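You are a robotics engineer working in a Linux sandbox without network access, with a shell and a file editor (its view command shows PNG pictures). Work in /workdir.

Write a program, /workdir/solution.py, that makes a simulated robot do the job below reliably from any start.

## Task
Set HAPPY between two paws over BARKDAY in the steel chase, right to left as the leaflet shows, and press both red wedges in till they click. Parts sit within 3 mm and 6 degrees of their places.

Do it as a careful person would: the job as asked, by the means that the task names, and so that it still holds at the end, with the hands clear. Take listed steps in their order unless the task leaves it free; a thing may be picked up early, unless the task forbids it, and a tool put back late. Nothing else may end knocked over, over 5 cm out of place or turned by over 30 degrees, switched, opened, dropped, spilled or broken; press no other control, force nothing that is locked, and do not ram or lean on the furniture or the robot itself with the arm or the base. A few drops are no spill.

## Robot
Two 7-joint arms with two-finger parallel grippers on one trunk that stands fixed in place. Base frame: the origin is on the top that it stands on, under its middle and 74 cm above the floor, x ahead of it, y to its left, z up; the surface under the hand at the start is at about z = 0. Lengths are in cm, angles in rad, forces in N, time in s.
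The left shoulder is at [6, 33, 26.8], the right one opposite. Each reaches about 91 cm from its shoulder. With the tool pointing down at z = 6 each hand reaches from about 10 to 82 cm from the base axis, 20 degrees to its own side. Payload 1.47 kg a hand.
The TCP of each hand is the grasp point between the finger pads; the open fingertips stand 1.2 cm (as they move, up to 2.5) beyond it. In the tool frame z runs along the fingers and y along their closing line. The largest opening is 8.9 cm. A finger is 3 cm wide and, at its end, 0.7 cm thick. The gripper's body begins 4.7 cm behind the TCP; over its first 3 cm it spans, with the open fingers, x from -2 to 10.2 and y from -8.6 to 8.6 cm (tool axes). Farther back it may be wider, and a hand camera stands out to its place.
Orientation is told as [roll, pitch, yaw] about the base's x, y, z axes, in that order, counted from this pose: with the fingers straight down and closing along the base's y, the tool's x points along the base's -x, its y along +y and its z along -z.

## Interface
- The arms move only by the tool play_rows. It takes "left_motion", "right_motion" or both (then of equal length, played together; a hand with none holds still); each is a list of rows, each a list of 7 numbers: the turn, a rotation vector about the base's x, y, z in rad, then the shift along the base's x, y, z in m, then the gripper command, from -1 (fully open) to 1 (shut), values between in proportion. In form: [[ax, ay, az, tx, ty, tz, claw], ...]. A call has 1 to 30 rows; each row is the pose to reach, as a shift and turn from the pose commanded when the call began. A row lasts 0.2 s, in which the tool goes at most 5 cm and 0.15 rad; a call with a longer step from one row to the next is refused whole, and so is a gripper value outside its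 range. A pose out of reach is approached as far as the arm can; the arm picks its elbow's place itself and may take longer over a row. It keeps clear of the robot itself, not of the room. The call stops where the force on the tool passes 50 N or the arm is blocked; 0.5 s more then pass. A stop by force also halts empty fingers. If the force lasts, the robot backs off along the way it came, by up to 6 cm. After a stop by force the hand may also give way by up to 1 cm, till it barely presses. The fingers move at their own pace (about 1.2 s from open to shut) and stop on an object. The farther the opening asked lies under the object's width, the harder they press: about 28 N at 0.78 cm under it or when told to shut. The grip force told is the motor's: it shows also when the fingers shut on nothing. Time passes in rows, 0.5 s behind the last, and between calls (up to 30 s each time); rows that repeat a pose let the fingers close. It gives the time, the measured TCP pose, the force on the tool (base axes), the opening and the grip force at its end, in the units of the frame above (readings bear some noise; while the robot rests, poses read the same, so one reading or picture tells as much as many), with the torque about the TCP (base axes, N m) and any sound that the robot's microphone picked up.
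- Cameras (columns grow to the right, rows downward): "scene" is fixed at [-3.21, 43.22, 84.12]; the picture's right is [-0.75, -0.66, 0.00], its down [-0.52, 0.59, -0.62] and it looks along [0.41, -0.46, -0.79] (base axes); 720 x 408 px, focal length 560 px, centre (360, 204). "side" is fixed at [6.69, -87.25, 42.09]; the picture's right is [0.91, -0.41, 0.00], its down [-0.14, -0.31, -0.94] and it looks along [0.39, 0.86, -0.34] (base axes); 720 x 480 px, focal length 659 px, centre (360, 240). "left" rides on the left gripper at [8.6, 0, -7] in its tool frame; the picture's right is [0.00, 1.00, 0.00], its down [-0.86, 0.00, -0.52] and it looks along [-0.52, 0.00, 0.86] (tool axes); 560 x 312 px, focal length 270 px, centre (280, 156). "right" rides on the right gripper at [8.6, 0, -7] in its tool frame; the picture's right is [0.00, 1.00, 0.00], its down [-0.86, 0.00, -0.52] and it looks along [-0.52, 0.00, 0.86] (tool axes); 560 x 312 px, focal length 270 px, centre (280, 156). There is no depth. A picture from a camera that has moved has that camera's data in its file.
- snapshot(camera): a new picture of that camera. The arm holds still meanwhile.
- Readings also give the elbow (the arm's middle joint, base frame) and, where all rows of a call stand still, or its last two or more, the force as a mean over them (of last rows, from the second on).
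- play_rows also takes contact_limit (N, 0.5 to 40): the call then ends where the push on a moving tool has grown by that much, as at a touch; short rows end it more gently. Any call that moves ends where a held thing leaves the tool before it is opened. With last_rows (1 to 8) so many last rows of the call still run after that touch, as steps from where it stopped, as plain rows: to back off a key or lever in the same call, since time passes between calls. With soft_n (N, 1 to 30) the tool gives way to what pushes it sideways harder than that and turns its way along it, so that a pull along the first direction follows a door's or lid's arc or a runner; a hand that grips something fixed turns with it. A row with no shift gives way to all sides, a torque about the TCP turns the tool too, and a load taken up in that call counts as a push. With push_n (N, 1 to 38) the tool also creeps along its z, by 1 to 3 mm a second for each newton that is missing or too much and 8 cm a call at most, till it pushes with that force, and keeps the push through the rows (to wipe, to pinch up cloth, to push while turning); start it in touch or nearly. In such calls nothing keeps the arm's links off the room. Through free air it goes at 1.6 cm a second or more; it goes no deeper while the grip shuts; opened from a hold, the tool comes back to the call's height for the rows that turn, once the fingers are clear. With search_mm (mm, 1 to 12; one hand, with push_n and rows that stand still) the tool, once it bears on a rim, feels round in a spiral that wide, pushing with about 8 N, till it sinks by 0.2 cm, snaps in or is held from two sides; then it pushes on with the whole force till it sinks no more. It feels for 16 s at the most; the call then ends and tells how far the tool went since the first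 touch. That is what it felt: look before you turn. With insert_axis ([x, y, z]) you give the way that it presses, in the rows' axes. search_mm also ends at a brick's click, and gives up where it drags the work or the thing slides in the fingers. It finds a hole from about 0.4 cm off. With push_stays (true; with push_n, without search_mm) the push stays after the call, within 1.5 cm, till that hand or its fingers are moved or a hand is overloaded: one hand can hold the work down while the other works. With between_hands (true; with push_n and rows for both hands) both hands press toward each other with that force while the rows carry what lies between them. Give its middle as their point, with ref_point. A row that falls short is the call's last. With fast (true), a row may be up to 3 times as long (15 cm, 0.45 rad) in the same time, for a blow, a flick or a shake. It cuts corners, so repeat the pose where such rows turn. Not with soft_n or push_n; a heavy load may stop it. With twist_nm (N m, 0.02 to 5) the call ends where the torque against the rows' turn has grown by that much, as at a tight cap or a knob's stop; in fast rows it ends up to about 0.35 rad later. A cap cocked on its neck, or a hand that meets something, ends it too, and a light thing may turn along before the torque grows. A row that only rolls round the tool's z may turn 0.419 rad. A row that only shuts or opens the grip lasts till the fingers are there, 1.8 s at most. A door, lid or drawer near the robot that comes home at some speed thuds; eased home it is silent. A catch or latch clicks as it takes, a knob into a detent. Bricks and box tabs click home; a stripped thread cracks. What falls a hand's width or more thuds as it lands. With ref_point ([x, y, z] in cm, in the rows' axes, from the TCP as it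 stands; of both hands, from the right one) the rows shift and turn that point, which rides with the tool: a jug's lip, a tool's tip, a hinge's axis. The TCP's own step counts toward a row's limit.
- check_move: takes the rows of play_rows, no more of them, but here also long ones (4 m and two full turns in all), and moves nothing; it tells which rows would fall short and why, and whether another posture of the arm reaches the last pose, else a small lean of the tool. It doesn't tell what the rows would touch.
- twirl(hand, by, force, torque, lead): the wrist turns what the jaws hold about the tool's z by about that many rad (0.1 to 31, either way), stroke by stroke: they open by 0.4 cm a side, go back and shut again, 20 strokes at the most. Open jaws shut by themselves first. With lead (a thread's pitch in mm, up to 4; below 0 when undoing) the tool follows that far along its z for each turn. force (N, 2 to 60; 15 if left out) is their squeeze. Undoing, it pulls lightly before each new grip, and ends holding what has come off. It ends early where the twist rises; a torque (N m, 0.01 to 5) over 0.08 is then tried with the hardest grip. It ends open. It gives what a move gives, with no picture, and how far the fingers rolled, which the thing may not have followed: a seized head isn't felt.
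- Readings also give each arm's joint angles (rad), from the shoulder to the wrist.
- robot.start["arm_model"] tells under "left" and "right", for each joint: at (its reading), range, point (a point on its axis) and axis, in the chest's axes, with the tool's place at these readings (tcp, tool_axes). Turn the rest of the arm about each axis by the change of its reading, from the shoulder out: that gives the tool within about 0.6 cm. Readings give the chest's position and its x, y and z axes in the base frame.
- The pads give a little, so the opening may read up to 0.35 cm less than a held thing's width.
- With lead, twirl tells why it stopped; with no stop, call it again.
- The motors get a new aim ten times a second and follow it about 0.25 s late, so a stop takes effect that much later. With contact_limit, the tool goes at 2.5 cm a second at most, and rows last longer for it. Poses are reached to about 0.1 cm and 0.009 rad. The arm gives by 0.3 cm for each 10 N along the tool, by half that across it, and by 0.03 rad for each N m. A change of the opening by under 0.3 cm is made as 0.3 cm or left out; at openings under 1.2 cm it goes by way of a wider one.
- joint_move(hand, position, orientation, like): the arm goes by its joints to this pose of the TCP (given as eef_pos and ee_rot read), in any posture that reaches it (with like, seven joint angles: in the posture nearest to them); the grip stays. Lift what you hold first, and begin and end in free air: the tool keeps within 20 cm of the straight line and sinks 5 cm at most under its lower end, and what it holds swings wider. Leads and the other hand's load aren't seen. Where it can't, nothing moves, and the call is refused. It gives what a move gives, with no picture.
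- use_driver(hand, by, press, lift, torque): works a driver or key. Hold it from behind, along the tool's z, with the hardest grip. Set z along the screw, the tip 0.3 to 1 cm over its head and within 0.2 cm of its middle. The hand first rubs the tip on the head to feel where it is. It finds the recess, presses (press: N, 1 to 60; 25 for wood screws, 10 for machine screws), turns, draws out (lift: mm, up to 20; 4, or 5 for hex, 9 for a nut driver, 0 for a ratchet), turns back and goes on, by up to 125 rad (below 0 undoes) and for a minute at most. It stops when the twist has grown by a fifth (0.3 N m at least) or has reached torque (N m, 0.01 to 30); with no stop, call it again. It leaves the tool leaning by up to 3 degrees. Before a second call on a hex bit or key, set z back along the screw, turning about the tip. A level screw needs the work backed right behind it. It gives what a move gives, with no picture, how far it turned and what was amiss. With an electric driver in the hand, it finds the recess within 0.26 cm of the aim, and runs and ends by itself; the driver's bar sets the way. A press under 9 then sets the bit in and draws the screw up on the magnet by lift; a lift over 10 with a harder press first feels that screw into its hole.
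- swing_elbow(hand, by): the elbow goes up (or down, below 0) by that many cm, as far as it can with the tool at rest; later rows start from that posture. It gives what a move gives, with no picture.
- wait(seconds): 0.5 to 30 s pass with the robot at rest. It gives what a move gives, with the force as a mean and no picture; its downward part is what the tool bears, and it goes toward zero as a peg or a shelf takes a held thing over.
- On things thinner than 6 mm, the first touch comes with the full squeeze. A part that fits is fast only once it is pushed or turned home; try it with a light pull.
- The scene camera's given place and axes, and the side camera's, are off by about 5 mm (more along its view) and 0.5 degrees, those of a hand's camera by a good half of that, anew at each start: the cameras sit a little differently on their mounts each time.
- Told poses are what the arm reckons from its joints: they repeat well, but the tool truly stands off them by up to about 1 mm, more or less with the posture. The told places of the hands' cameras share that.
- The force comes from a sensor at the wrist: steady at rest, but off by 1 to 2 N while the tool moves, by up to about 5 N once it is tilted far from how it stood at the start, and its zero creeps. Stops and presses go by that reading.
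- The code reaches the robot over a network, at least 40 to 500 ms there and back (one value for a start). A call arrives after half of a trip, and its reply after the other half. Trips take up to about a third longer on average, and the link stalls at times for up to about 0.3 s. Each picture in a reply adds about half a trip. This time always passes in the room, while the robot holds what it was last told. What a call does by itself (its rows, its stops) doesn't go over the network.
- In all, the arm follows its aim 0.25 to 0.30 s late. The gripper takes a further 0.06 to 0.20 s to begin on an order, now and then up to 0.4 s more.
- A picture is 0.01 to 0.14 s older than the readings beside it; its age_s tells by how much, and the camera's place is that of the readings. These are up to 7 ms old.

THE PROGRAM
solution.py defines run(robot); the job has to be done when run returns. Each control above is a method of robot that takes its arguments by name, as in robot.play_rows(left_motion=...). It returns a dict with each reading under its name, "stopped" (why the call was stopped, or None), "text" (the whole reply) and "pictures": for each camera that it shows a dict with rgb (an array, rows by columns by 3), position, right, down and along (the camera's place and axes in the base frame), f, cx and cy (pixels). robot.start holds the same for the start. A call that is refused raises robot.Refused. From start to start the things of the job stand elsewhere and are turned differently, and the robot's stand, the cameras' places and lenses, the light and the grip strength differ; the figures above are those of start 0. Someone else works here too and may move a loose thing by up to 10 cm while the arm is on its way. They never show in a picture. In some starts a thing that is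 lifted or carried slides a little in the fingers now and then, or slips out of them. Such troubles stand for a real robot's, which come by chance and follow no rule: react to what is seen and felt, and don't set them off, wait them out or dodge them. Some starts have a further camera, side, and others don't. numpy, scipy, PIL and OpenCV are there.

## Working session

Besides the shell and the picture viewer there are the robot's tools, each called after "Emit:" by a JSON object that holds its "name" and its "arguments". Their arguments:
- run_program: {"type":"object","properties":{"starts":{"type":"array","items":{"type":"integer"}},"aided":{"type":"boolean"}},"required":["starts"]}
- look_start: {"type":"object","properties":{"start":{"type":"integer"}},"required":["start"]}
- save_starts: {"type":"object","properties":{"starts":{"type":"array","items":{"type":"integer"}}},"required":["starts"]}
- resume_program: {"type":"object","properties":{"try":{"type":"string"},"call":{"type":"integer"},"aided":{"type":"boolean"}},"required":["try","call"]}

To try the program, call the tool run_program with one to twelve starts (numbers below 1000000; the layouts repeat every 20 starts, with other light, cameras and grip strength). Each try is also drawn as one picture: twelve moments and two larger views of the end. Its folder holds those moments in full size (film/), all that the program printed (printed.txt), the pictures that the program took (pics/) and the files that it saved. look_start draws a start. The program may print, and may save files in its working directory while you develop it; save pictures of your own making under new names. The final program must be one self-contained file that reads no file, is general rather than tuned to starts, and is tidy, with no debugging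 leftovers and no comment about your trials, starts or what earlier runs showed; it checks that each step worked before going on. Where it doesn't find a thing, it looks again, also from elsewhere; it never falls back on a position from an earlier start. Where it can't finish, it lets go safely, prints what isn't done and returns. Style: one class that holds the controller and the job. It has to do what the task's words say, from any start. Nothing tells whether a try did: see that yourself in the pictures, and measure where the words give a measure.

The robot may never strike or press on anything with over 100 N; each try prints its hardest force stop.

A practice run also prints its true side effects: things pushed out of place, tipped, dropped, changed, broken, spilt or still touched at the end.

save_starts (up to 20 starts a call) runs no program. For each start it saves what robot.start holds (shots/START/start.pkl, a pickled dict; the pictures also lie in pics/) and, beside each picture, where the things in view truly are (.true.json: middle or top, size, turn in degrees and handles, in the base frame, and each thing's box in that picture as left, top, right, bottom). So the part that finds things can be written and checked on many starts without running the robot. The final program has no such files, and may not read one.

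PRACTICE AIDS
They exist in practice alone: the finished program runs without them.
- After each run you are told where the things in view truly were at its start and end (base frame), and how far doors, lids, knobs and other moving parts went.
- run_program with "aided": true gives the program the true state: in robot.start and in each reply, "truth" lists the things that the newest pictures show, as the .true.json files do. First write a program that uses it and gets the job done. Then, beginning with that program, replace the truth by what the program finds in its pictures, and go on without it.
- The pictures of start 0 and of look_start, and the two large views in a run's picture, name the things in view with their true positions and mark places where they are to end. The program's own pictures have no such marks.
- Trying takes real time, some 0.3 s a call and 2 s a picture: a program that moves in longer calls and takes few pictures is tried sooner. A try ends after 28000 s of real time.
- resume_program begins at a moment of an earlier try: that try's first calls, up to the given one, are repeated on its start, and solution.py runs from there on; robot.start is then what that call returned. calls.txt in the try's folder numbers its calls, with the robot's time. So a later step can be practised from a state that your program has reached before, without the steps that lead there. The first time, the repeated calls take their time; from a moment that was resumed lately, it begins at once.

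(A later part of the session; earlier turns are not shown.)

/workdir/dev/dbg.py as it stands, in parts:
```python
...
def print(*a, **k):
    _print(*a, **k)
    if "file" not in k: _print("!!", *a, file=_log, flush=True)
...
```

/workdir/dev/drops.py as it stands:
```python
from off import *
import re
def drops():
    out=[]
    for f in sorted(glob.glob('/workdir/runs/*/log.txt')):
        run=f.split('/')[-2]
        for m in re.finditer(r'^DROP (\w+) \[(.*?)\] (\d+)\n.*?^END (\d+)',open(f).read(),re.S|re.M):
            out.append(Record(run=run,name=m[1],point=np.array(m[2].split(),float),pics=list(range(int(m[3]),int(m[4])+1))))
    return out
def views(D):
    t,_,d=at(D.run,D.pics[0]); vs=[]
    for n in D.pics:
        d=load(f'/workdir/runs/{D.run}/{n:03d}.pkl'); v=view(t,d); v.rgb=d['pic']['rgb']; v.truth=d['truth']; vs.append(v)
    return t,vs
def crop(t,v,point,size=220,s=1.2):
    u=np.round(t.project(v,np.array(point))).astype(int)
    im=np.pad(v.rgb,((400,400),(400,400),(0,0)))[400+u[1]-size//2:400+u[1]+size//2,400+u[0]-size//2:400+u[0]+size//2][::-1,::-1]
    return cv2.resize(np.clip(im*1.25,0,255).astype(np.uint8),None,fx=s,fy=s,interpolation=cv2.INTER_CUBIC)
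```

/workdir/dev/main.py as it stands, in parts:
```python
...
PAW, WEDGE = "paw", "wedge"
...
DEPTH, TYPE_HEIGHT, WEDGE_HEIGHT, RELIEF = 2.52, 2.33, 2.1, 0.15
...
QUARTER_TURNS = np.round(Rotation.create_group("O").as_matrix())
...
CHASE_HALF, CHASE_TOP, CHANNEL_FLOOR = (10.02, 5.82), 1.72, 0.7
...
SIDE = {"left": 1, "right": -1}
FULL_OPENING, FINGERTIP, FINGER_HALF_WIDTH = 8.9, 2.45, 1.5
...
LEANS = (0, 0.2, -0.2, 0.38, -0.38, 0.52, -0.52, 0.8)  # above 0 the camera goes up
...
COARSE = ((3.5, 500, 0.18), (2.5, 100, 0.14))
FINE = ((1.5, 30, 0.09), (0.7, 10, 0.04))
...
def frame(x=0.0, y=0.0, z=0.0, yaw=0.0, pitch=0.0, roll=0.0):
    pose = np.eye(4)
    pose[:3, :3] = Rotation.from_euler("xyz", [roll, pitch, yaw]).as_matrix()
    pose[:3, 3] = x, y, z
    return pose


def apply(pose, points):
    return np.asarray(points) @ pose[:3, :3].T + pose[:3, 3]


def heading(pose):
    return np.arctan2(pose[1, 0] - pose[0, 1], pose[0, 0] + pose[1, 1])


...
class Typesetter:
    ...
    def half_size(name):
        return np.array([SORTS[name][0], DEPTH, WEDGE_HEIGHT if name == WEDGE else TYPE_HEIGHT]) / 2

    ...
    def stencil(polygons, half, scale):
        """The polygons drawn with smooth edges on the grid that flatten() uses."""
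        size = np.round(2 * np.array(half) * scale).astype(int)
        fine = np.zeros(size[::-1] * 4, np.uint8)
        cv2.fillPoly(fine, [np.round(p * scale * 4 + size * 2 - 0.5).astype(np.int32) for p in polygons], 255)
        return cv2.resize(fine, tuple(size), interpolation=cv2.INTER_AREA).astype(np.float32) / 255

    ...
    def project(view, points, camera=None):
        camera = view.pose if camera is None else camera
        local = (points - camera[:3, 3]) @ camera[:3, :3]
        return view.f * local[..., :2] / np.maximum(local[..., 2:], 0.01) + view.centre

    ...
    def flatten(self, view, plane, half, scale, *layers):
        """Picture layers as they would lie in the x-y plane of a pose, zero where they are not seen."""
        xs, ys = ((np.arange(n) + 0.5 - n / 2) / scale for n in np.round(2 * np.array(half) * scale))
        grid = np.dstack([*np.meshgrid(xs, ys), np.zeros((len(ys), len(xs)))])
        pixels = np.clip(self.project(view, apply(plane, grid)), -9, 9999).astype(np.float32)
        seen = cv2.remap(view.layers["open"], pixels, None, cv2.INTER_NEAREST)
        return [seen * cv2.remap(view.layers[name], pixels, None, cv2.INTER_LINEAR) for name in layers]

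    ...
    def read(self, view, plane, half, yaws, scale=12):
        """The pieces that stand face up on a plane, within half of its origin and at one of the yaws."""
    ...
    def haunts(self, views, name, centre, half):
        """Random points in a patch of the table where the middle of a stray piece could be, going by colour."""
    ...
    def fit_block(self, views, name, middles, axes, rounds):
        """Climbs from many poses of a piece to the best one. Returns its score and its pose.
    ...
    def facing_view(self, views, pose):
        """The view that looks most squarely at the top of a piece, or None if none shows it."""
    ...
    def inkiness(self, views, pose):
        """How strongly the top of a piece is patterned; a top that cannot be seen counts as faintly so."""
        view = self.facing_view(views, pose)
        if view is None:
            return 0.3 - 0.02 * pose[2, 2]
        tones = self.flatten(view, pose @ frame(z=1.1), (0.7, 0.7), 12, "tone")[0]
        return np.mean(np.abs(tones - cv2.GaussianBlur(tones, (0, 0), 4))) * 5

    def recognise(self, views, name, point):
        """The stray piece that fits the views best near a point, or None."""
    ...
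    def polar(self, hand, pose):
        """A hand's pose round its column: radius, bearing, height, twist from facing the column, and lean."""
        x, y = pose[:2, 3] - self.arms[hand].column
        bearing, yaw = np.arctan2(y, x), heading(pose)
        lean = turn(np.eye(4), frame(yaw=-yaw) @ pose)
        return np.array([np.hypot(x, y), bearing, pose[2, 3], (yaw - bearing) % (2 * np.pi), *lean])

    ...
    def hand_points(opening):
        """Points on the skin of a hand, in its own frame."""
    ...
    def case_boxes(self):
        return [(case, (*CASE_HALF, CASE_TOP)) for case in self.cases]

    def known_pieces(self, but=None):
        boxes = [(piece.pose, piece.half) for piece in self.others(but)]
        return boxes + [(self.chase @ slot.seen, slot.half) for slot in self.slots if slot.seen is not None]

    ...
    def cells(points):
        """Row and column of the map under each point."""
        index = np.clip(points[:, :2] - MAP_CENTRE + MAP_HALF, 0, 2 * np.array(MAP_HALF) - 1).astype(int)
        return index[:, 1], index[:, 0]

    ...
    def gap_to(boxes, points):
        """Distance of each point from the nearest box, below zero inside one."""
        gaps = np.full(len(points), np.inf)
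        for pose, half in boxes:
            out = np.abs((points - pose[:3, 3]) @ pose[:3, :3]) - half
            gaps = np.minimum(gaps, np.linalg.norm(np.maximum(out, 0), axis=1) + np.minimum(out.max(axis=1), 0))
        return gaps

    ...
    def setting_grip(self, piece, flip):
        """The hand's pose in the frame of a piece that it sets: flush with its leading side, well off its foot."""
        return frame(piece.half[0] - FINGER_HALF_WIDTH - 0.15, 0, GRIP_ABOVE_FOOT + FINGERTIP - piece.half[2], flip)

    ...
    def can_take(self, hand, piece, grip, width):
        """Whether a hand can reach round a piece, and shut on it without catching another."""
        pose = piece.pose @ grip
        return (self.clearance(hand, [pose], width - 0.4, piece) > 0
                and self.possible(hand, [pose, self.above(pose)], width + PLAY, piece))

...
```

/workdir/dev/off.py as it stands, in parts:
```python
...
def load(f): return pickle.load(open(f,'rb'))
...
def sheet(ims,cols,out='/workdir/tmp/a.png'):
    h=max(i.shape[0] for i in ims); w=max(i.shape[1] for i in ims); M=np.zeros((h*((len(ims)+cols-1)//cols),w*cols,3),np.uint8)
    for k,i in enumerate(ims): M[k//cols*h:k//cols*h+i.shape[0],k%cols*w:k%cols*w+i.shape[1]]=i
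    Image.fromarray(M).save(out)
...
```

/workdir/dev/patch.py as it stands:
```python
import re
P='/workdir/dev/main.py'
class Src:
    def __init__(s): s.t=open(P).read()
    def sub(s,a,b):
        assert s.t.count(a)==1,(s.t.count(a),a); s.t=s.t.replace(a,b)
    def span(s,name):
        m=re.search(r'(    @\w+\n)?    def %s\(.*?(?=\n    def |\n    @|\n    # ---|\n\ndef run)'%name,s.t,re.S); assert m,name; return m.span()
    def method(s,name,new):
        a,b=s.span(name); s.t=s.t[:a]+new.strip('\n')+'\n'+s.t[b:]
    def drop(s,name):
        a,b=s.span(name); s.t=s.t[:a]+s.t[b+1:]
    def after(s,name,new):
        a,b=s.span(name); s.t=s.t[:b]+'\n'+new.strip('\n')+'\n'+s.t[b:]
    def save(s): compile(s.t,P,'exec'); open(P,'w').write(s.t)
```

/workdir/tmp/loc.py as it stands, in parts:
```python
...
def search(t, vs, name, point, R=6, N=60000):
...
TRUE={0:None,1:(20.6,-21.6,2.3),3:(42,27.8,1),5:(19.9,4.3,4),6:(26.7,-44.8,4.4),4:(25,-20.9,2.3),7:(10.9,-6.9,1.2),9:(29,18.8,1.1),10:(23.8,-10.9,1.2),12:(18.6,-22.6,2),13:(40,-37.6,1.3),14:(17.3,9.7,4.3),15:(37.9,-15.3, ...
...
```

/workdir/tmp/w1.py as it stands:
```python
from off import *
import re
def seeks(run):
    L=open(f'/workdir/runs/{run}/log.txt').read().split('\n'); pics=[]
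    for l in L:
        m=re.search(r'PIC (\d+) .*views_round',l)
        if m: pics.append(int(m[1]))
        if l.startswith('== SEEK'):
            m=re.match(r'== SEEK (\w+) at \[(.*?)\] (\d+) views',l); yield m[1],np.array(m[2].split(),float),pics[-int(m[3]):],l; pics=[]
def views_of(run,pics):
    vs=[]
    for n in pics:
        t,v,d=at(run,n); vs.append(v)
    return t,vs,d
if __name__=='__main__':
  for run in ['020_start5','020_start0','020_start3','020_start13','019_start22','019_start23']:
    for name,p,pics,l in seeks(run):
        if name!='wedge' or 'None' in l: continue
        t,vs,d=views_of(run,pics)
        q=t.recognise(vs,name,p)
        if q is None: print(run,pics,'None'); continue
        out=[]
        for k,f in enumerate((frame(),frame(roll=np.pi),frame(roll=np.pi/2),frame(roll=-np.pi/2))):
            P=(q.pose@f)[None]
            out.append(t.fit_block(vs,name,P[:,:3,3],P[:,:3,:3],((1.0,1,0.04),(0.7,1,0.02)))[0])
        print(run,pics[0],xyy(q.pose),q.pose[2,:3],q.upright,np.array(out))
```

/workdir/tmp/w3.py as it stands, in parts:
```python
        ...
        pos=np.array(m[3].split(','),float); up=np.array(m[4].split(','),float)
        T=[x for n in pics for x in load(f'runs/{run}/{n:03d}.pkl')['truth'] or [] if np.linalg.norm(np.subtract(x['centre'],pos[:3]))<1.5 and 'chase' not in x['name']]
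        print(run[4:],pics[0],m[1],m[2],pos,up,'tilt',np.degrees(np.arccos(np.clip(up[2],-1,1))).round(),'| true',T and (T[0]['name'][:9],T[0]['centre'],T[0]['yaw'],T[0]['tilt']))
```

```bash
cd /workdir; export PYTHONPATH=dev:tmp:$PYTHONPATH; cat > tmp/g1.py <<'EOF'
from w1 import *
import drops as DD
from loc import TRUE
cases=[]
for run in ['019_start22','019_start23','020_start0','020_start12','020_start13','020_start17','020_start3','020_start5']:
    last=None
    for name,p,pics,l in seeks(run):
        if 'None' in l: continue
        m=re.search(r"-> \('(\w+)', ([\d.]+), array\(\[(.*?)\]\)",l); pos=np.array(m[3].split(','),float)[:3]
        if last is not None and np.linalg.norm(pos-last)<0.5 and pics[0] not in (293,): continue
        last=pos; cases.append((run,name,p,pics))
for k,D in enumerate(DD.drops()):
    cases.append((D.run,D.name,np.array(TRUE[k]) if TRUE.get(k) else D.point,D.pics))
pickle.dump(cases,open('tmp/cases.pkl','wb')); print(len(cases))
EOF
python tmp/g1.py
cat > tmp/g2.py <<'EOF'
from w1 import *
import sys
cases=load('tmp/cases.pkl'); out={}
for k,(run,name,p,pics) in enumerate(cases):
    if k%2!=int(sys.argv[1]): continue
    t,vs,d=views_of(run,pics)
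    places=t.haunts(vs,name,p[:2],(6,6))
    if not len(places): print(k,'none'); continue
    count = min(80000, 10 * len(places))
    tilts = t.random.uniform(-0.8, 0.8, count) * (t.random.random(count) < 0.7)
    axes = Rotation.from_euler("xz", np.c_[tilts, t.random.uniform(0, 2 * np.pi, count)]).as_matrix()
    axes = axes @ t.random.choice(QUARTER_TURNS, count)
    s, pose = t.fit_block(vs, name, t.random.choice(places, count), axes, COARSE + FINE)
    T=[x for n in pics for x in load(f'runs/{run}/{n:03d}.pkl')['truth'] or [] if np.linalg.norm(np.subtract(x['centre'],pose[:3,3]))<1.5 and 'chase' not in x['name']]
    out[k]=(s,pose,T and T[0])
pickle.dump(out,open(f'tmp/raw{sys.argv[1]}.pkl','wb'))
EOF
(OMP_NUM_THREADS=1 python tmp/g2.py 0 & OMP_NUM_THREADS=1 python tmp/g2.py 1; wait)
cat > tmp/g3.py <<'EOF'
from w1 import *
cases=load('tmp/cases.pkl'); raw={**load('tmp/raw0.pkl'),**load('tmp/raw1.pkl')}
def leg(t,vs,name,pose,layer):
    v=t.facing_view(vs,pose)
    if v is None: return -1,0
    f=t.faces[name]; st=t.stencil(f.polygons,f.window,12)
    im=t.flatten(v,pose@frame(z=TYPE_HEIGHT/2-RELIEF/2),f.window+0.35,12,layer)[0]*(-1 if layer=='tone' else 1)
    eye = apply(np.linalg.inv(pose @ frame(z=1.1)), v.pose[:3, 3])
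    return cv2.matchTemplate(im,st,cv2.TM_CCOEFF_NORMED).max(), eye[2]/np.linalg.norm(eye)
for k,(run,name,p,pics) in enumerate(cases):
    if k not in raw or name==WEDGE: continue
    t,vs,d=views_of(run,pics); s,pose,T=raw[k]
    poses=np.tile(pose,(24,1,1)); poses[:,:3,:3]=pose[:3,:3]@QUARTER_TURNS
    F={}
    for P in poses:
        key=tuple(np.round(P[:3,2],3)+0); a=leg(t,vs,name,P,'ink'); b=leg(t,vs,name,P,'tone')
        o=F.setdefault(key,[-1,-1,a[1],t.inkiness(vs,P)]); o[0]=max(o[0],a[0]); o[1]=max(o[1],b[0])
    print(k,run[4:],name,'%.2f'%s,'true',T and (T['name'][:9],T['tilt']),' | '.join('%3.0f: %.2f %.2f sq%.1f i%.2f'%(np.degrees(np.arccos(np.clip(key[2],-1,1))),*o) for key,o in sorted(F.items(),key=lambda x:-x[1][0])[:3]))
EOF
python tmp/g3.py
```

```text
101
99 none
0 start22 A 0.79 true ('letter a ', 41)  43: 0.92 0.93 sq1.0 i1.46 |  88: 0.33 0.31 sq0.6 i0.09 |  92: 0.11 0.09 sq0.5 i0.07
1 start22 A 0.85 true ('letter a ', 0)   0: 0.95 0.97 sq0.9 i1.51 |  90: 0.26 0.23 sq0.5 i0.06 |  90: 0.22 0.18 sq0.5 i0.12
4 start23 P 0.77 true ('letter p ', 0)   4: 0.87 0.87 sq1.0 i1.17 |  91: 0.33 0.33 sq0.3 i0.48 |  89: 0.33 0.29 sq0.4 i0.23
7 start0 Y 0.72 true ('letter y ', 0)   0: 0.96 0.96 sq1.0 i1.65 |  90: 0.29 0.32 sq0.7 i0.13 |  90: 0.26 0.26 sq0.5 i0.09
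8 start0 paw 0.78 true ('paw print', 90)  87: 0.58 0.69 sq0.4 i1.21 |  93: 0.42 0.43 sq0.5 i0.40 |  89: 0.20 0.23 sq0.4 i0.13
9 start0 paw 0.81 true ('paw print', 0)   0: 0.90 0.91 sq1.0 i1.12 |  89: 0.28 0.29 sq0.5 i0.08 |  91: 0.22 0.22 sq0.4 i0.11
10 start0 A 0.84 true ('letter a ', 90)  91: 0.77 0.86 sq0.7 i1.24 |  89: 0.22 0.17 sq0.4 i0.30 |  91: 0.16 0.12 sq0.6 i0.29
11 start0 A 0.84 true ('letter a ', 0)   0: 0.90 0.91 sq1.0 i1.34 |  90: 0.28 0.27 sq0.5 i0.10 |  90: 0.16 0.16 sq0.5 i0.09
14 start12 P 0.79 true ('letter p ', 90)  88: 0.78 0.68 sq0.5 i0.61 |  91: 0.45 0.45 sq0.3 i0.28 |  89: 0.44 0.44 sq0.6 i0.26
15 start12 P 0.85 true ('letter p ', 90)  90: 0.74 0.82 sq0.5 i1.12 |  91: 0.38 0.37 sq0.4 i0.48 |  90: 0.34 0.40 sq0.4 i0.10
16 start12 P 0.81 true ('letter p ', 0)   3: 0.86 0.87 sq1.0 i1.31 |  92: 0.33 0.36 sq0.5 i0.09 |  91: 0.30 0.33 sq0.4 i0.25
17 start12 H 0.63 true ('letter r ', 0)   4: 0.56 0.55 sq1.0 i1.33 |  90: 0.28 0.29 sq0.4 i0.16 |  85: 0.17 0.22 sq0.7 i0.07
18 start12 H 0.58 true []  36: -1.00 -1.00 sq0.0 i0.28 | 144: -1.00 -1.00 sq0.0 i0.32 | 116: -1.00 -1.00 sq0.0 i0.31
19 start12 R 0.78 true ('letter r ', 180)  90: 0.38 0.42 sq0.4 i0.58 |  95: 0.36 0.39 sq0.7 i0.49 |  90: 0.30 0.31 sq0.4 i0.24
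20 start12 R 0.86 true ('letter r ', 90)  90: 0.76 0.77 sq0.5 i0.92 |  90: 0.27 0.28 sq0.5 i0.08 |  92: 0.25 0.31 sq0.5 i0.10
21 start12 R 0.81 true ('letter r ', 0)   0: 0.87 0.86 sq1.0 i1.16 |  89: 0.37 0.40 sq0.5 i0.10 |  91: 0.24 0.32 sq0.5 i0.20
22 start12 K 0.73 true ('letter k ', 138)  88: 0.36 0.36 sq0.5 i0.08 |  44: 0.36 0.37 sq1.0 i0.04 |  47: 0.15 0.14 sq0.6 i0.04
23 start12 K 0.74 true ('letter k ', 138)  44: 0.36 0.38 sq1.0 i0.04 |  89: 0.36 0.36 sq0.5 i0.07 |  46: 0.19 0.18 sq0.6 i0.04
24 start13 P 0.76 true ('letter p ', 90)  91: 0.42 0.47 sq0.4 i0.11 |  93: 0.38 0.52 sq0.6 i0.41 |  89: 0.36 0.35 sq0.4 i0.11
25 start13 P 0.82 true ('letter p ', 90)  90: 0.75 0.84 sq0.4 i1.13 |  90: 0.36 0.40 sq0.4 i0.07 |  91: 0.31 0.34 sq0.4 i0.12
26 start13 paw 0.70 true ('paw print', 0)   4: 0.88 0.92 sq0.8 i1.09 |  94: 0.21 0.24 sq0.6 i0.09 |  90: 0.19 0.18 sq0.7 i0.08
27 start13 D 0.71 true ('letter d ', 45)  49: 0.90 0.79 sq0.8 i1.35 |  89: 0.29 0.30 sq0.7 i0.13 |  41: 0.13 0.17 sq1.0 i0.03
28 start13 D 0.78 true ('letter d ', 0)   3: 0.87 0.88 sq1.0 i0.93 |  93: 0.26 0.29 sq0.3 i0.08 |  87: 0.23 0.26 sq0.4 i0.11
32 start17 P 0.80 true ('letter p ', 163)  74: 0.50 0.55 sq0.8 i0.10 | 106: 0.42 0.42 sq0.3 i0.58 |  90: 0.35 0.35 sq0.6 i0.12
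33 start17 P 0.84 true []  91: 0.40 0.39 sq0.5 i0.11 |  89: 0.36 0.34 sq0.3 i0.23 |  87: 0.32 0.37 sq0.4 i0.17
34 start17 P 0.81 true ('letter p ', 90)  91: 0.73 0.76 sq0.5 i1.14 |  89: 0.40 0.38 sq0.3 i0.08 |  89: 0.31 0.29 sq0.3 i0.11
35 start17 P 0.77 true ('letter p ', 0)   4: 0.85 0.86 sq0.9 i0.74 |  93: 0.33 0.36 sq0.7 i0.10 |  91: 0.31 0.36 sq0.5 i0.12
36 start17 A 0.84 true ('letter a ', 0)   3: 0.90 0.89 sq0.9 i0.51 |  90: 0.22 0.21 sq0.7 i0.08 |  92: 0.21 0.21 sq0.6 i0.10
37 start17 A 0.84 true ('letter a ', 90)  89: 0.59 0.70 sq0.3 i0.76 |  89: 0.18 0.18 sq0.3 i0.33 |  91: 0.17 0.15 sq0.5 i0.27
38 start17 A 0.82 true ('letter a ', 0)   0: 0.89 0.90 sq1.0 i1.17 |  91: 0.23 0.19 sq0.5 i0.11 |  90: 0.18 0.17 sq0.3 i0.10
39 start17 K 0.66 true ('letter y ', 0)  91: 0.35 0.37 sq0.6 i0.06 |   0: 0.31 0.33 sq0.8 i1.26 |  92: 0.31 0.31 sq0.8 i0.08
40 start17 K 0.64 true ('letter d ', 0) 102: 0.43 0.43 sq0.5 i1.08 |  17: 0.40 0.36 sq1.0 i0.92 | 102: 0.38 0.39 sq0.5 i0.23
41 start17 K 0.69 true ('letter y ', 0)  89: 0.36 0.35 sq0.6 i0.08 |   3: 0.34 0.35 sq0.9 i0.88 |  89: 0.33 0.32 sq0.6 i0.14
42 start17 K 0.64 true ('letter d ', 0)  99: 0.44 0.43 sq0.5 i1.03 |  15: 0.41 0.36 sq1.0 i0.72 | 102: 0.37 0.38 sq0.5 i0.18
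43 start17 K 0.65 true ('letter y ', 0)  91: 0.36 0.37 sq0.6 i0.06 |   0: 0.34 0.35 sq0.8 i1.25 |  90: 0.32 0.34 sq0.8 i0.07
44 start17 K 0.63 true ('letter d ', 0)  98: 0.43 0.43 sq0.5 i1.05 | 103: 0.38 0.41 sq0.5 i0.19 |  15: 0.36 0.32 sq1.0 i0.90
45 start17 K 0.66 true ('letter y ', 0)  94: 0.31 0.32 sq0.8 i0.08 |  90: 0.30 0.30 sq0.6 i0.06 |   4: 0.29 0.31 sq0.8 i1.23
46 start17 K 0.63 true ('letter d ', 0)  98: 0.44 0.44 sq0.5 i1.03 |  16: 0.38 0.33 sq1.0 i0.90 | 103: 0.38 0.39 sq0.5 i0.20
47 start17 K 0.63 true ('letter y ', 0)  92: 0.35 0.36 sq0.6 i0.05 |   3: 0.32 0.34 sq0.8 i1.28 |  92: 0.31 0.32 sq0.8 i0.09
48 start17 K 0.59 true ('letter d ', 0)  16: 0.41 0.35 sq1.0 i0.80 | 101: 0.38 0.39 sq0.5 i0.22 | 102: 0.35 0.35 sq0.5 i0.97
49 start17 K 0.65 true ('letter y ', 0)  91: 0.33 0.34 sq0.6 i0.06 |  94: 0.32 0.32 sq0.8 i0.07 |   4: 0.31 0.32 sq0.8 i1.31
50 start17 K 0.65 true ('letter d ', 0)  99: 0.43 0.42 sq0.5 i1.06 | 101: 0.38 0.39 sq0.5 i0.23 |  15: 0.38 0.33 sq1.0 i0.83
51 start17 K 0.65 true ('letter y ', 0)  89: 0.34 0.35 sq0.6 i0.07 |   0: 0.32 0.34 sq0.8 i1.26 |  91: 0.30 0.31 sq0.8 i0.09
52 start17 K 0.63 true ('letter d ', 0) 104: 0.42 0.43 sq0.5 i1.02 |  18: 0.41 0.37 sq1.0 i0.87 | 102: 0.37 0.38 sq0.5 i0.28
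53 start17 K 0.68 true ('letter y ', 0)   0: 0.36 0.35 sq0.9 i1.02 |  89: 0.34 0.36 sq0.7 i0.07 |  91: 0.30 0.32 sq0.7 i0.10
54 start17 K 0.64 true ('letter d ', 0)  98: 0.46 0.47 sq0.6 i1.07 | 104: 0.37 0.39 sq0.5 i0.24 |  16: 0.34 0.32 sq1.0 i0.94
55 start17 K 0.66 true ('letter y ', 0)  92: 0.35 0.36 sq0.6 i0.05 |   3: 0.32 0.34 sq0.8 i1.28 |  91: 0.31 0.30 sq0.8 i0.08
56 start17 K 0.62 true ('letter d ', 0) 101: 0.36 0.37 sq0.5 i0.26 | 101: 0.36 0.35 sq0.4 i0.99 |  16: 0.32 0.28 sq1.0 i0.74
57 start17 K 0.64 true ('letter y ', 0)  90: 0.36 0.37 sq0.6 i0.07 |   0: 0.33 0.36 sq0.8 i1.30 |  89: 0.31 0.31 sq0.8 i0.07
58 start17 K 0.64 true ('letter d ', 0) 102: 0.42 0.41 sq0.5 i1.06 |  19: 0.38 0.33 sq1.0 i0.90 | 105: 0.37 0.39 sq0.5 i0.20
59 start17 K 0.65 true ('letter y ', 0)  88: 0.38 0.38 sq0.6 i0.08 |  92: 0.33 0.35 sq0.7 i0.07 |   3: 0.31 0.35 sq0.9 i1.15
60 start17 K 0.61 true ('letter d ', 0)  98: 0.42 0.42 sq0.5 i1.03 |  14: 0.38 0.35 sq1.0 i0.98 | 102: 0.37 0.38 sq0.5 i0.22
61 start17 K 0.65 true ('letter y ', 0)   0: 0.34 0.36 sq0.8 i1.22 |  91: 0.31 0.32 sq0.8 i0.08 |  89: 0.30 0.31 sq0.6 i0.06
62 start17 K 0.65 true ('letter d ', 0)  17: 0.44 0.40 sq1.0 i1.04 | 101: 0.43 0.44 sq0.5 i1.07 | 102: 0.37 0.38 sq0.5 i0.19
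63 start17 K 0.53 true ('letter d ', 0) 105: 0.45 0.46 sq0.5 i1.31 |  18: 0.41 0.36 sq1.0 i0.68 | 100: 0.37 0.39 sq0.4 i0.21
64 start17 K 0.62 true ('letter d ', 0) 101: 0.42 0.42 sq0.5 i1.03 |  17: 0.41 0.39 sq1.0 i1.05 | 102: 0.38 0.40 sq0.5 i0.28
65 start17 K 0.70 true ('letter y ', 0)  88: 0.38 0.35 sq0.6 i0.08 |  92: 0.35 0.37 sq0.7 i0.08 |   3: 0.33 0.35 sq0.9 i0.93
66 start17 K 0.63 true ('letter d ', 0) 101: 0.40 0.40 sq0.5 i1.08 |  16: 0.38 0.34 sq1.0 i0.69 | 102: 0.36 0.38 sq0.5 i0.37
67 start17 K 0.71 true ('letter y ', 0)  87: 0.38 0.38 sq0.6 i0.09 |   3: 0.35 0.34 sq0.9 i0.96 |  93: 0.33 0.33 sq0.7 i0.07
68 start17 K 0.63 true ('letter d ', 0) 107: 0.36 0.38 sq0.4 i0.18 | 102: 0.36 0.37 sq0.5 i0.97 |  21: 0.35 0.32 sq1.0 i0.87
69 start17 K 0.65 true ('letter y ', 0)  90: 0.35 0.36 sq0.6 i0.06 |   3: 0.32 0.35 sq0.8 i1.25 |  92: 0.31 0.32 sq0.8 i0.08
70 start17 K 0.65 true ('letter d ', 0) 102: 0.43 0.42 sq0.5 i1.08 |  18: 0.39 0.37 sq1.0 i0.96 | 103: 0.37 0.39 sq0.5 i0.21
71 start3 P 0.82 true ('letter p ', 0)   0: 0.88 0.89 sq1.0 i1.52 |  91: 0.28 0.37 sq0.6 i0.16 |  89: 0.22 0.21 sq0.6 i0.06
72 start3 A 0.78 true ('letter a ', 90)  86: 0.57 0.52 sq0.6 i1.38 |  90: 0.21 0.19 sq0.5 i0.11 |  90: 0.17 0.13 sq0.6 i0.14
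73 start3 A 0.86 true ('letter a ', 0)   0: 0.92 0.93 sq1.0 i1.32 |  91: 0.24 0.21 sq0.5 i0.08 |  91: 0.21 0.18 sq0.6 i0.11
74 start3 A 0.53 true []  98: 0.79 0.79 sq0.6 i1.11 |  82: 0.73 0.73 sq0.7 i0.99 |  91: 0.69 0.70 sq0.6 i1.42
77 start5 P 0.82 true ('letter p ', 0)   0: 0.86 0.87 sq1.0 i1.17 |  91: 0.33 0.35 sq0.6 i0.11 |  89: 0.30 0.36 sq0.6 i0.17
78 start5 R 0.76 true ('letter r ', 0)   0: 0.87 0.87 sq0.9 i0.99 |  91: 0.40 0.47 sq0.6 i0.19 |  91: 0.24 0.26 sq0.6 i0.11
79 start5 D 0.83 true ('letter d ', 0)   0: 0.90 0.89 sq0.9 i1.00 |  91: 0.27 0.29 sq0.4 i0.10 |  89: 0.23 0.26 sq0.6 i0.06
81 start24 W 0.45 true []  85: 0.38 0.38 sq0.6 i1.06 |  95: 0.28 0.28 sq0.6 i1.12 |  88: 0.27 0.29 sq0.7 i1.24
82 start24 B 0.79 true ('letter b ', 26)  28: 0.87 0.90 sq1.0 i1.12 |  88: 0.15 0.19 sq0.5 i0.11 |  63: 0.04 0.06 sq0.7 i0.06
83 start24 F 0.89 true []  90: 0.43 0.41 sq0.4 i0.39 |  90: 0.36 0.35 sq0.7 i0.11 |  90: 0.32 0.32 sq0.5 i0.13
84 start24 P 0.84 true ('letter p ', 90)  98: 0.37 0.40 sq0.6 i0.10 |   8: 0.13 0.14 sq0.8 i0.04 |  82: -1.00 -1.00 sq0.0 i0.30
85 start24 R 0.79 true ('letter r ', 90)  92: 0.42 0.41 sq0.7 i0.13 |  42: 0.17 0.18 sq0.9 i1.16 |  48: 0.03 0.01 sq0.7 i0.04
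86 start24 A 0.69 true ('letter a ', 65)  63: 0.94 0.94 sq0.8 i1.38 |  90: 0.53 0.51 sq0.4 i0.13 |  90: 0.40 0.39 sq0.6 i0.23
87 start24 D 0.70 true ('letter d ', 90)  90: 0.84 0.85 sq0.5 i0.96 |  90: 0.40 0.40 sq0.6 i0.15 |  90: 0.28 0.28 sq0.6 i0.38
88 start27 paw 0.82 true ('paw print', 90)  90: 0.80 0.90 sq0.7 i1.26 |  92: 0.26 0.26 sq0.6 i0.08 |   3: -0.14 -0.15 sq0.8 i0.02
89 start27 O 0.80 true []  90: 0.67 0.64 sq0.5 i0.97 |  91: 0.22 0.25 sq0.6 i0.15 |  90: 0.20 0.25 sq0.4 i0.26
90 start27 Y 0.84 true ('letter y ', 90)  92: 0.69 0.78 sq0.7 i1.05 |  92: 0.24 0.21 sq0.6 i0.12 |   3: 0.02 0.02 sq1.0 i0.03
91 start27 Y 0.86 true ('letter y ', 180)  90: 0.27 0.27 sq0.5 i0.13 |   0: 0.05 0.05 sq0.8 i0.02 |  88: -1.00 -1.00 sq0.0 i0.30
92 start27 W 0.65 true []  15: 0.92 0.92 sq1.0 i0.82 |  91: 0.26 0.28 sq0.5 i0.31 | 104: 0.19 0.21 sq0.5 i0.74
93 start32 B 0.78 true ('letter b ', 90)  97: 0.29 0.36 sq0.4 i0.30 |  91: 0.15 0.16 sq0.4 i0.12 |   7: -0.02 0.00 sq0.9 i0.03
94 start32 Y 0.84 true ('letter y ', 90)  90: 0.43 0.29 sq0.4 i0.78 |  89: 0.19 0.22 sq0.6 i0.11 |  91: 0.19 0.18 sq0.5 i0.09
95 start32 A 0.73 true ('letter a ', 0)   0: 0.93 0.93 sq0.9 i0.89 |  90: 0.46 0.46 sq0.6 i0.23 |  89: 0.27 0.31 sq0.4 i0.08
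96 start33 A 0.81 true ('letter a ', 90)  91: 0.26 0.14 sq0.5 i0.19 |  93: 0.18 0.20 sq0.7 i0.06 |  89: 0.17 0.14 sq0.3 i0.21
97 start33 A 0.82 true ('letter a ', 0)   0: 0.90 0.91 sq0.9 i0.72 |  89: 0.27 0.28 sq0.4 i0.08 |  91: 0.27 0.25 sq0.5 i0.27
98 start33 F 0.84 true []  89: 0.63 0.63 sq0.5 i0.86 |  90: 0.40 0.55 sq0.6 i0.11 |  91: 0.35 0.36 sq0.3 i0.09
```

```bash
cd /workdir; export PYTHONPATH=dev:tmp:$PYTHONPATH; cat > tmp/p2.py <<'EOF'
from patch import Src
s=Src()
s.method('inkiness','''
    def legibility(self, views, name, pose):
        """How much the top of a piece looks like its face; a top that cannot be seen counts as faintly so."""
        view, face = self.facing_view(views, pose), self.faces[name]
        if view is None:
            return 0.7 - 0.02 * pose[2, 2]
        wide, middle = (self.flatten(view, pose @ frame(z=1.1), half, 12, "tone")[0]
                        for half in (face.window + 0.35, (0.7, 0.7)))
        likeness = cv2.matchTemplate(-wide, self.stencil(face.polygons, face.window, 12), cv2.TM_CCOEFF_NORMED).max()
        return likeness + 2 * np.mean(np.abs(middle - cv2.GaussianBlur(middle, (0, 0), 4)))

    def levelled(self, name, pose):
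        """The pose of a piece, made level if it nearly is."""
        up, pose = np.abs(pose[2, :3]).argmax(), pose.copy()
        height, normal = self.half_size(name)[up], pose[:3, up] * np.sign(pose[2, up])
        on_mat = pose[2, 3] < height + 0.25
        if normal[2] > (0.95 if on_mat else 0.994):
            pose[:3, :3] = Rotation.align_vectors([[0, 0, 1]], [normal])[0].as_matrix() @ pose[:3, :3]
            pose[2, 3] = height if on_mat else pose[2, 3]
        return pose
''')
s.sub('''        poses = np.tile(pose, (24, 1, 1))
        poses[:, :3, :3] = pose[:3, :3] @ QUARTER_TURNS
        if name != WEDGE:
            face = max(poses, key=lambda pose: self.inkiness(views, pose))[:3, 2]
''','''        poses = np.repeat([pose, self.levelled(name, pose)], 24, axis=0)
        poses[:, :3, :3] = poses[:, :3, :3] @ np.tile(QUARTER_TURNS, (2, 1, 1))
        if name != WEDGE:
            face = max(poses, key=lambda pose: self.legibility(views, name, pose))[:3, 2]
''')
s.sub('''        up = np.abs(pose[2, :3]).argmax()
        half, normal = self.half_size(name), pose[:3, up] * np.sign(pose[2, up])
        on_mat = pose[2, 3] < half[up] + 0.25
        if normal[2] > (0.95 if on_mat else 0.994):
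            pose[:3, :3] = Rotation.align_vectors([[0, 0, 1]], [normal])[0].as_matrix() @ pose[:3, :3]
            pose[2, 3] = half[up] if on_mat else pose[2, 3]
        view = self.facing_view(views, pose)
        if view and pose[2, 2] > 0.999:
            for piece in self.read(view, pose @ frame(z=-half[2]), (0.3, 0.3), np.arange(4) * np.pi / 2):
''','''        pose = self.levelled(name, pose)
        view, foot = self.facing_view(views, pose), pose @ frame(z=-self.half_size(name)[2])
        if view and pose[2, 2] > 0.999:
            for piece in self.read(view, foot, (0.3, 0.3), np.arange(4) * np.pi / 2):
''')
s.save()
EOF
python tmp/p2.py
cat > tmp/g4.py <<'EOF'
from w1 import *
import drops as DD
cases=load('tmp/cases.pkl'); ims=[]
for k,(run,name,p,pics) in enumerate(cases):
    if name!=WEDGE: continue
    t,vs,d=views_of(run,pics); res=[]
    for seed in range(3):
        t.random=np.random.default_rng(seed); q=t.recognise(vs,name,p); res.append(q)
    print(k,run,[q and (round(float(q.score),2),np.round(q.pose[2,:3],1).tolist(),q.upright) for q in res],flush=True)
    q=[r for r in res if r]
    if q:
        vv=sorted(vs,key=lambda v:np.linalg.norm(t.project(v,q[0].pose[:3,3])-v.centre))[:3]
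        im=np.hstack([DD.crop(t,v,q[0].pose[:3,3],70,2.2) for v in vv]); cv2.putText(im,f'{k}',(3,14),0,0.5,(255,255,0)); ims.append(im)
sheet(ims,3)
EOF
time python tmp/g4.py
```

```text
2 019_start22 [(0.67, [0.2, 0.0, 1.0], False), (0.66, [-0.2, -0.0, 1.0], False), (0.66, [-0.2, -0.0, 1.0], False)]
3 019_start22 [(0.94, [0.0, 0.0, 1.0], True), (0.94, [-0.0, 0.0, 1.0], True), (0.94, [-0.0, -0.0, 1.0], True)]
5 019_start23 [(0.71, [-0.5, -0.0, 0.9], False), (0.7, [-0.5, -0.0, 0.9], False), (0.71, [-0.5, -0.0, 0.9], False)]
6 019_start23 [(0.98, [0.0, 0.0, 1.0], True), (0.98, [0.0, 0.0, 1.0], True), (0.98, [0.0, 0.0, 1.0], True)]
12 020_start0 [(0.85, [-1.0, 0.0, -0.0], False), (0.85, [-1.0, 0.0, 0.0], False), (0.85, [1.0, -0.0, -0.0], False)]
13 020_start0 [(0.95, [0.0, 0.0, 1.0], True), (0.95, [-0.0, 0.0, 1.0], True), (0.95, [-0.0, -0.0, 1.0], True)]
29 020_start13 [(0.79, [1.0, 0.0, 0.0], False), (0.79, [1.0, 0.0, -0.0], False), (0.79, [-1.0, -0.0, -0.0], False)]
30 020_start13 [(0.8, [1.0, -0.0, -0.0], False), (0.8, [-1.0, 0.0, 0.0], False), (0.8, [-1.0, -0.0, -0.0], False)]
31 020_start13 [(0.98, [-0.0, -0.0, 1.0], True), (0.99, [-0.0, 0.0, 1.0], True), (0.98, [0.0, 0.0, 1.0], True)]
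75 020_start3 [(0.69, [0.5, 0.6, -0.7], False), (0.69, [0.5, 0.5, -0.7], False), (0.69, [-0.5, -0.6, -0.7], False)]
76 020_start3 [(0.82, [0.0, 1.0, -0.0], False), (0.82, [-0.0, 1.0, 0.0], False), (0.82, [-0.0, 1.0, 0.0], False)]
80 020_start5 [(0.75, [-0.0, -0.0, -1.0], False), (0.75, [-0.0, 0.0, -1.0], False), (0.75, [0.0, 0.0, -1.0], False)]
100 018_start33 [(0.96, [-0.0, 0.0, 1.0], True), (0.96, [0.0, 0.0, 1.0], True), (0.97, [-0.0, -0.0, 1.0], True)]
real	2m13.230s
user	4m15.331s
sys	0m2.247s
```

View /workdir/tmp/a.png

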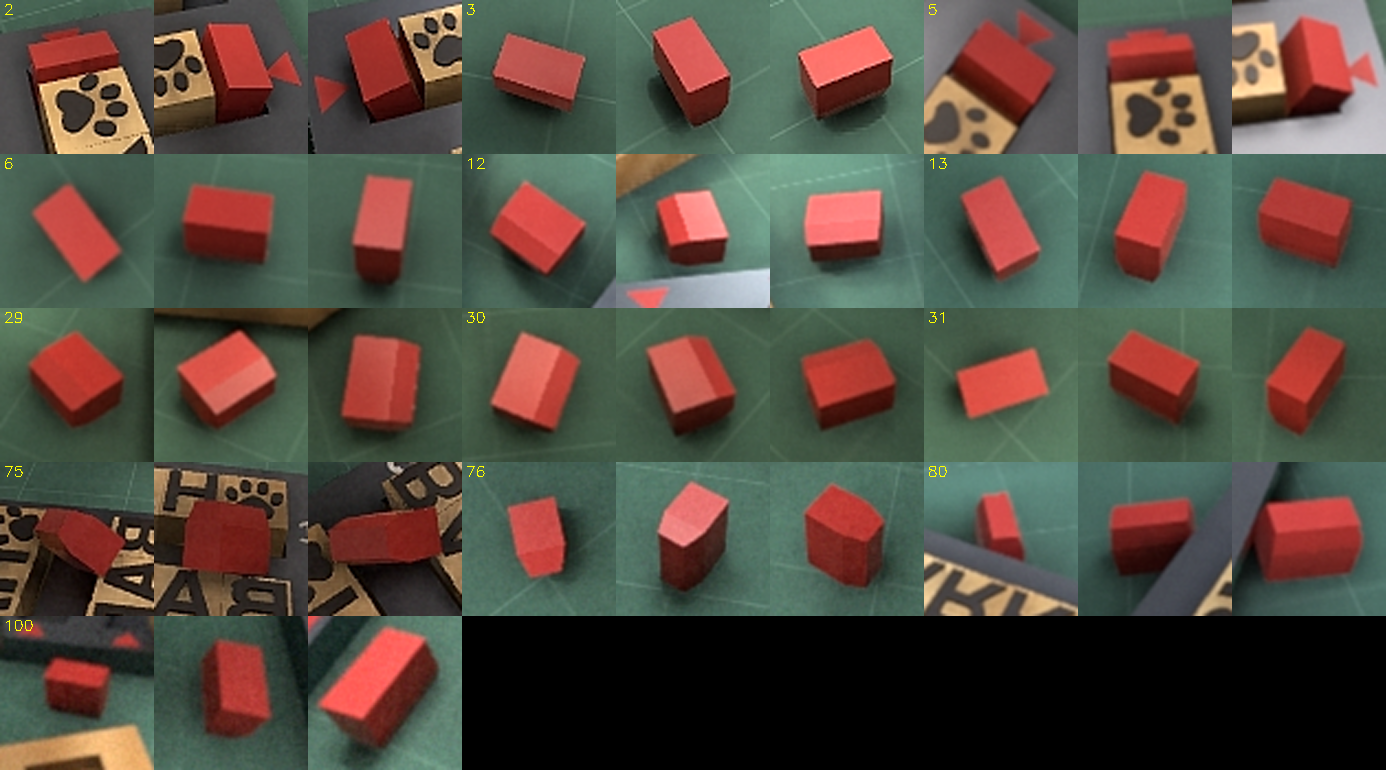

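```bash
cd /workdir; export PYTHONPATH=dev:tmp:$PYTHONPATH; cat > tmp/p3.py <<'EOF'
from patch import Src
s=Src()
s.method('solids','''
    def fixtures(self):
        """The robot's post, the cases and the chase as boxes: pose of the middle and half size."""
        boxes = [(frame(z=11.5), (10.3, 3.5, 2.8)), (frame(z=20), (5, 5, 20)), *self.case_boxes()]
        return boxes if self.chase is None else [*boxes, (self.chase, (*CHASE_HALF, CHASE_TOP))]

    def solids(self, but=None):
        return self.fixtures() + self.known_pieces(but)
''')
s.sub('''self.gap_to(self.solids(), ground.reshape(-1, 3))''','''self.gap_to(self.fixtures(), ground.reshape(-1, 3))''')
s.sub('''np.ones((4, 4)))
        heaps = np.minimum(cv2.distanceTransform(unknown, cv2.DIST_L2, 5), 8)
''','''np.ones((5, 5)))
        heaps = np.clip(cv2.distanceTransform(unknown, cv2.DIST_L2, 5) - 1, 0, 7)
''')
s.sub('''        self.terrain = 1.75 * np.maximum(np.maximum(heaps, cv2.dilate(np.float32(depth), np.ones((7, 1)))) - 1, 0)
''','''        depth = cv2.dilate(np.float32(depth), np.ones((5, 1)))
        self.terrain = 1.75 * np.maximum(heaps, np.where(depth > 1, depth + 0.7, 0))
''')
s.sub('''        room = cv2.distanceTransform(np.uint8(self.mat_seen), cv2.DIST_L2, 5)
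        spots = np.array([(x, y, 1.0) for x in range(15, 56) for y in range(-54, 55)])
        room = np.minimum(room[self.cells(spots)], self.gap_to(self.solids(piece), spots))
''','''        spots = np.array([(x, y, 1.0) for x in range(15, 56) for y in range(-54, 55)])
        room, headroom = (cv2.distanceTransform(np.uint8(free), cv2.DIST_L2, 5)[self.cells(spots)]
                          for free in (self.mat_seen, self.terrain < 13))
        room = np.minimum(room, self.gap_to(self.solids(piece), spots))
''')
s.sub('''        cost = to_chase + 0.3 * to_piece + 2 * np.maximum(25 - to_post, 0) - 5 * np.minimum(room, 7)
''','''        ease = 5 * np.minimum(room, 7) + 2 * np.minimum(headroom, 18) + 2 * np.minimum(to_post, 25)
''')
s.sub('''        for k in np.argsort(cost):
            if room[k]''','''        for k in np.argsort(to_chase + 0.3 * to_piece - ease):
            if room[k]''')
s.method('landing','''
    def landing(self, piece, grip, face):
        """The pose over the origin in which a held piece is let go: face up (1), aside (0), down (-1) or as it lay.

        Where the hand cannot lean far enough, the piece is left tipped a little and falls the rest of the way.
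        """
        slack = 0.12 if piece.name == WEDGE else 0.33
        ups = [piece.pose[2, :3]] if face is None else [up for up in (*np.eye(3), *-np.eye(3)) if up[2] == face]
        for level in sorted((-np.arctan2(x, z) for x, y, z in ups @ grip[:3, :3] if abs(y) < 0.5), key=abs):
            lean = level + np.clip(np.clip(level, -0.53, 0.75) - level, -slack, slack)
            pose = frame(pitch=lean)
            pose[:3, :3] = pose[:3, :3] @ grip[:3, :3].T
            pose[2, 3] = np.abs(pose[2, :3]) @ piece.half
            if lean < 1 and apply(pose @ grip, self.hand_points(DEPTH))[:, 2].min() > 0.15:
                return pose
        return None
''')
s.method('holds','''
    def holds(self, piece, face):
        """The ways to take a piece as it lies and to leave it with its face as given, the plainest first.

        The fingers shut on two of its sides; where the face does not matter, also on its edges.
        """
        hands = sorted(SIDE, key=lambda hand: self.polar(hand, piece.pose)[0])
        sides = [sign * piece.pose[:3, k] for k in (1, 0, 2) for sign in (1, -1) if abs(piece.pose[2, k]) < 0.6]
        start = np.arctan2(sides[0][1], sides[0][0])
        lines = sides + [frame(yaw=start + k * np.pi / 6)[:3, 0] for k in range(12) if face is None]
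        squares = [frame(*piece.pose[:3, 3], np.arctan2(-x, y), roll=np.arcsin(z)) for x, y, z in lines]
        ways = [(self.approach(hand, square), hand, lean, np.linalg.inv(piece.pose) @ square)
                for lean, square, hand in product(LEANS, squares, hands)]
        for approach, hand, lean, square in sorted(ways, key=lambda way: self.tried[way[0]]):
            width = 2 * np.abs(square[:3, 1]) @ piece.half
            for depth, shift in product((0.3, 0, -0.3, -0.5), (0, 0.3, -0.3, 0.7, -0.7)):
                grip = square @ frame(pitch=lean) @ frame(shift, 0, FINGERTIP - depth)
                landing = self.landing(piece, grip, face)
                if landing is not None and self.can_take(hand, piece, grip, width):
                    yield Record(hand=hand, approach=approach, piece=piece, grip=grip, width=width, landing=landing)
                    break
''')
s.after('outlook','''
    @staticmethod
    def approach(hand, pose):
        """Which hand comes at a piece, and roughly how it is turned: what has failed is not tried first again."""
        return hand, round(heading(pose) * 4 / np.pi) % 8
''')
s.sub("self.tried[plan.kind])","self.tried[plan.approach])")
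s.sub("self.tried[plan.kind] += 1","self.tried[plan.approach] += 1")
s.sub('''        plans = [Record(hand=hand, kind=(hand, 1, sign), piece=piece, grip=self.setting_grip(piece, flip), width=DEPTH,
                        goal=None) for hand in SIDE for sign, flip in ((1, 0), (-1, np.pi))]
''','''        grips = [self.setting_grip(piece, flip) for flip in (0, np.pi)]
        plans = [Record(hand=hand, approach=self.approach(hand, piece.pose @ grip), piece=piece, grip=grip,
                        width=DEPTH, goal=None) for hand in SIDE for grip in grips]
''')
s.sub("for face in () if piece.upright else (0, -1):","for face in (None,) if piece.upright else (0, -1, None):")
s.sub('''        for face in (1, 0, -1):
            plan = Record''','''        for face in (1, 0, -1, None):
            plan = Record''')
s.save()
EOF
python tmp/p3.py; sed -i 's/q\.kind/q.approach/' dev/dbg.py; (OMP_NUM_THREADS=1 python dev/plans.py 0 1 2 3 4 5 6 7 8 9 & OMP_NUM_THREADS=1 python dev/plans.py 10 11 12 13 14 15 16 17 18 19; wait) | sort -n
```

```text
0 paw[1111] H[1111] A[1111] P[1111] P[1111] Y[1111] paw[1111] B[1111] A[1111] R[1111] K[1111] D[1111] A[1111] Y[1111] wedge[1111] wedge[1111]? 0s
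1 paw[1010] H[1111] A[1111] P[1111] P[1111] Y[1111] paw[1111] B[1111] A[1111] R[1111] K[1111] D[1111] A[1111] Y[1111] wedge[1111] wedge[1111]? 0s
2 paw[1111] H[1111] A[1111] P[1111] P[1111] Y[1111] paw[0101] B[1111] A[1111] R[1111] K[1111] D[1111] A[1111] Y[0101] wedge[0101] wedge[0101]? 0s
3 paw[1111] H[1111]* A[1111] P[1111]* P[1111] Y[1111] paw[1111] B[1111] A[1111] R[1111]* K[1111] D[1111] A[1111]* Y[1111]* wedge[1111] wedge[1111]? 9s
4 paw[1111] H[1111] A[1111] P[1011] P[1000]* Y[1000]* paw[1000]* B[1111] A[1111] R[1111]* K[1111]* D[1111] A[1111] Y[1111]* wedge[1000]* wedge[1100]? 10s
5 paw[1101] H[1101] A[1101] P[1101] P[1101] Y[1111] paw[1111] B[1111] A[1111] R[1111] K[1111] D[1111] A[1111] Y[1111] wedge[1111] wedge[1111]? 0s
6 paw[1111] H[1111] A[1111] P[1111] P[1111] Y[1111] paw[1111] B[1111] A[1111] R[1111]* K[1111]* D[1111] A[1111] Y[0101]* wedge[0101] wedge[0101]? 7s
7 paw[1111] H[1111]* A[1111] P[1111]* P[1111] Y[1111]* paw[1111] B[1111]* A[1111] R[1111] K[1111]* D[1111] A[1111]* Y[0101]* wedge[1111]* wedge[0101]? 13s
8 paw[0111] H[1111] A[1111] P[1111]* P[1111] Y[1111] paw[1111] B[0111] A[0111] R[0111]* K[0111] D[0111] A[0111] Y[0111]* wedge[1111] wedge[0111]? 4s
9 paw[1111] H[1111] A[1111] P[1111] P[1111] Y[1111] paw[1111] B[1111] A[1111] R[1111] K[1111] D[1111] A[1111] Y[1111] wedge[1111] wedge[1111]? 0s
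10 paw[1111] H[1111] A[1111] P[1111] P[1111] Y[1111] paw[1111] B[1111] A[1111] R[1111] K[1111] D[1111] A[1111] Y[0101] wedge[1111] wedge[0001]? 0s
11 paw[1111] H[1111] A[1111] P[1111] P[1111] Y[1111] paw[1111] B[1111] A[1111] R[1111] K[1111] D[1111] A[1111] Y[0101] wedge[0101] wedge[0101]? 0s
12 paw[0100] H[0100]* A[0111] P[1111] P[1111]* Y[1111] paw[1111]* B[0100] A[0100] R[0100]* K[0100]* D[0100]* A[0110]* Y[0110]* wedge[1111] wedge[0110]? 17s
13 paw[1111] H[1111] A[1111] P[1111] P[1111] Y[1111] paw[1111]* B[0100] A[0100] R[0100]* K[0111] D[0111]* A[0111] Y[0111] wedge[1111] wedge[0111]? 6s
14 paw[1111] H[1111] A[1111] P[1111] P[1111] Y[1111] paw[1111] B[1101] A[1101] R[1101] K[1101] D[1101] A[1101] Y[1111] wedge[1111] wedge[1111]? 0s
15 paw[1110] H[1110] A[1110] P[1110] P[1110] Y[1110] paw[0100]* B[1111] A[1111] R[1111] K[1111] D[1111] A[1111] Y[1111] wedge[0100] wedge[0101]? 1s
16 paw[1111] H[1111] A[1111] P[1111] P[1111] Y[1111] paw[1111] B[1010] A[1111] R[1111] K[1111] D[1111] A[1111] Y[1111] wedge[1111] wedge[1111]? 0s
17 paw[1111] H[1111] A[1111] P[1111] P[1111] Y[1111] paw[1111] B[1111] A[1111] R[1111] K[1111] D[1111] A[1111] Y[1111] wedge[1111] wedge[1111]? 0s
18 paw[1111] H[1111] A[1111] P[1111] P[1111] Y[1111] paw[1111] B[1111] A[1111] R[1111]* K[1111] D[1011] A[1011] Y[1011]* wedge[1111] wedge[0001]? 3s
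19 paw[1111] H[1111] A[1111] P[1111] P[1111] Y[1111] paw[0101] B[1111] A[1111] R[1111] K[1111]* D[1111] A[1111] Y[0101] wedge[0101] wedge[0101]? 2s
```

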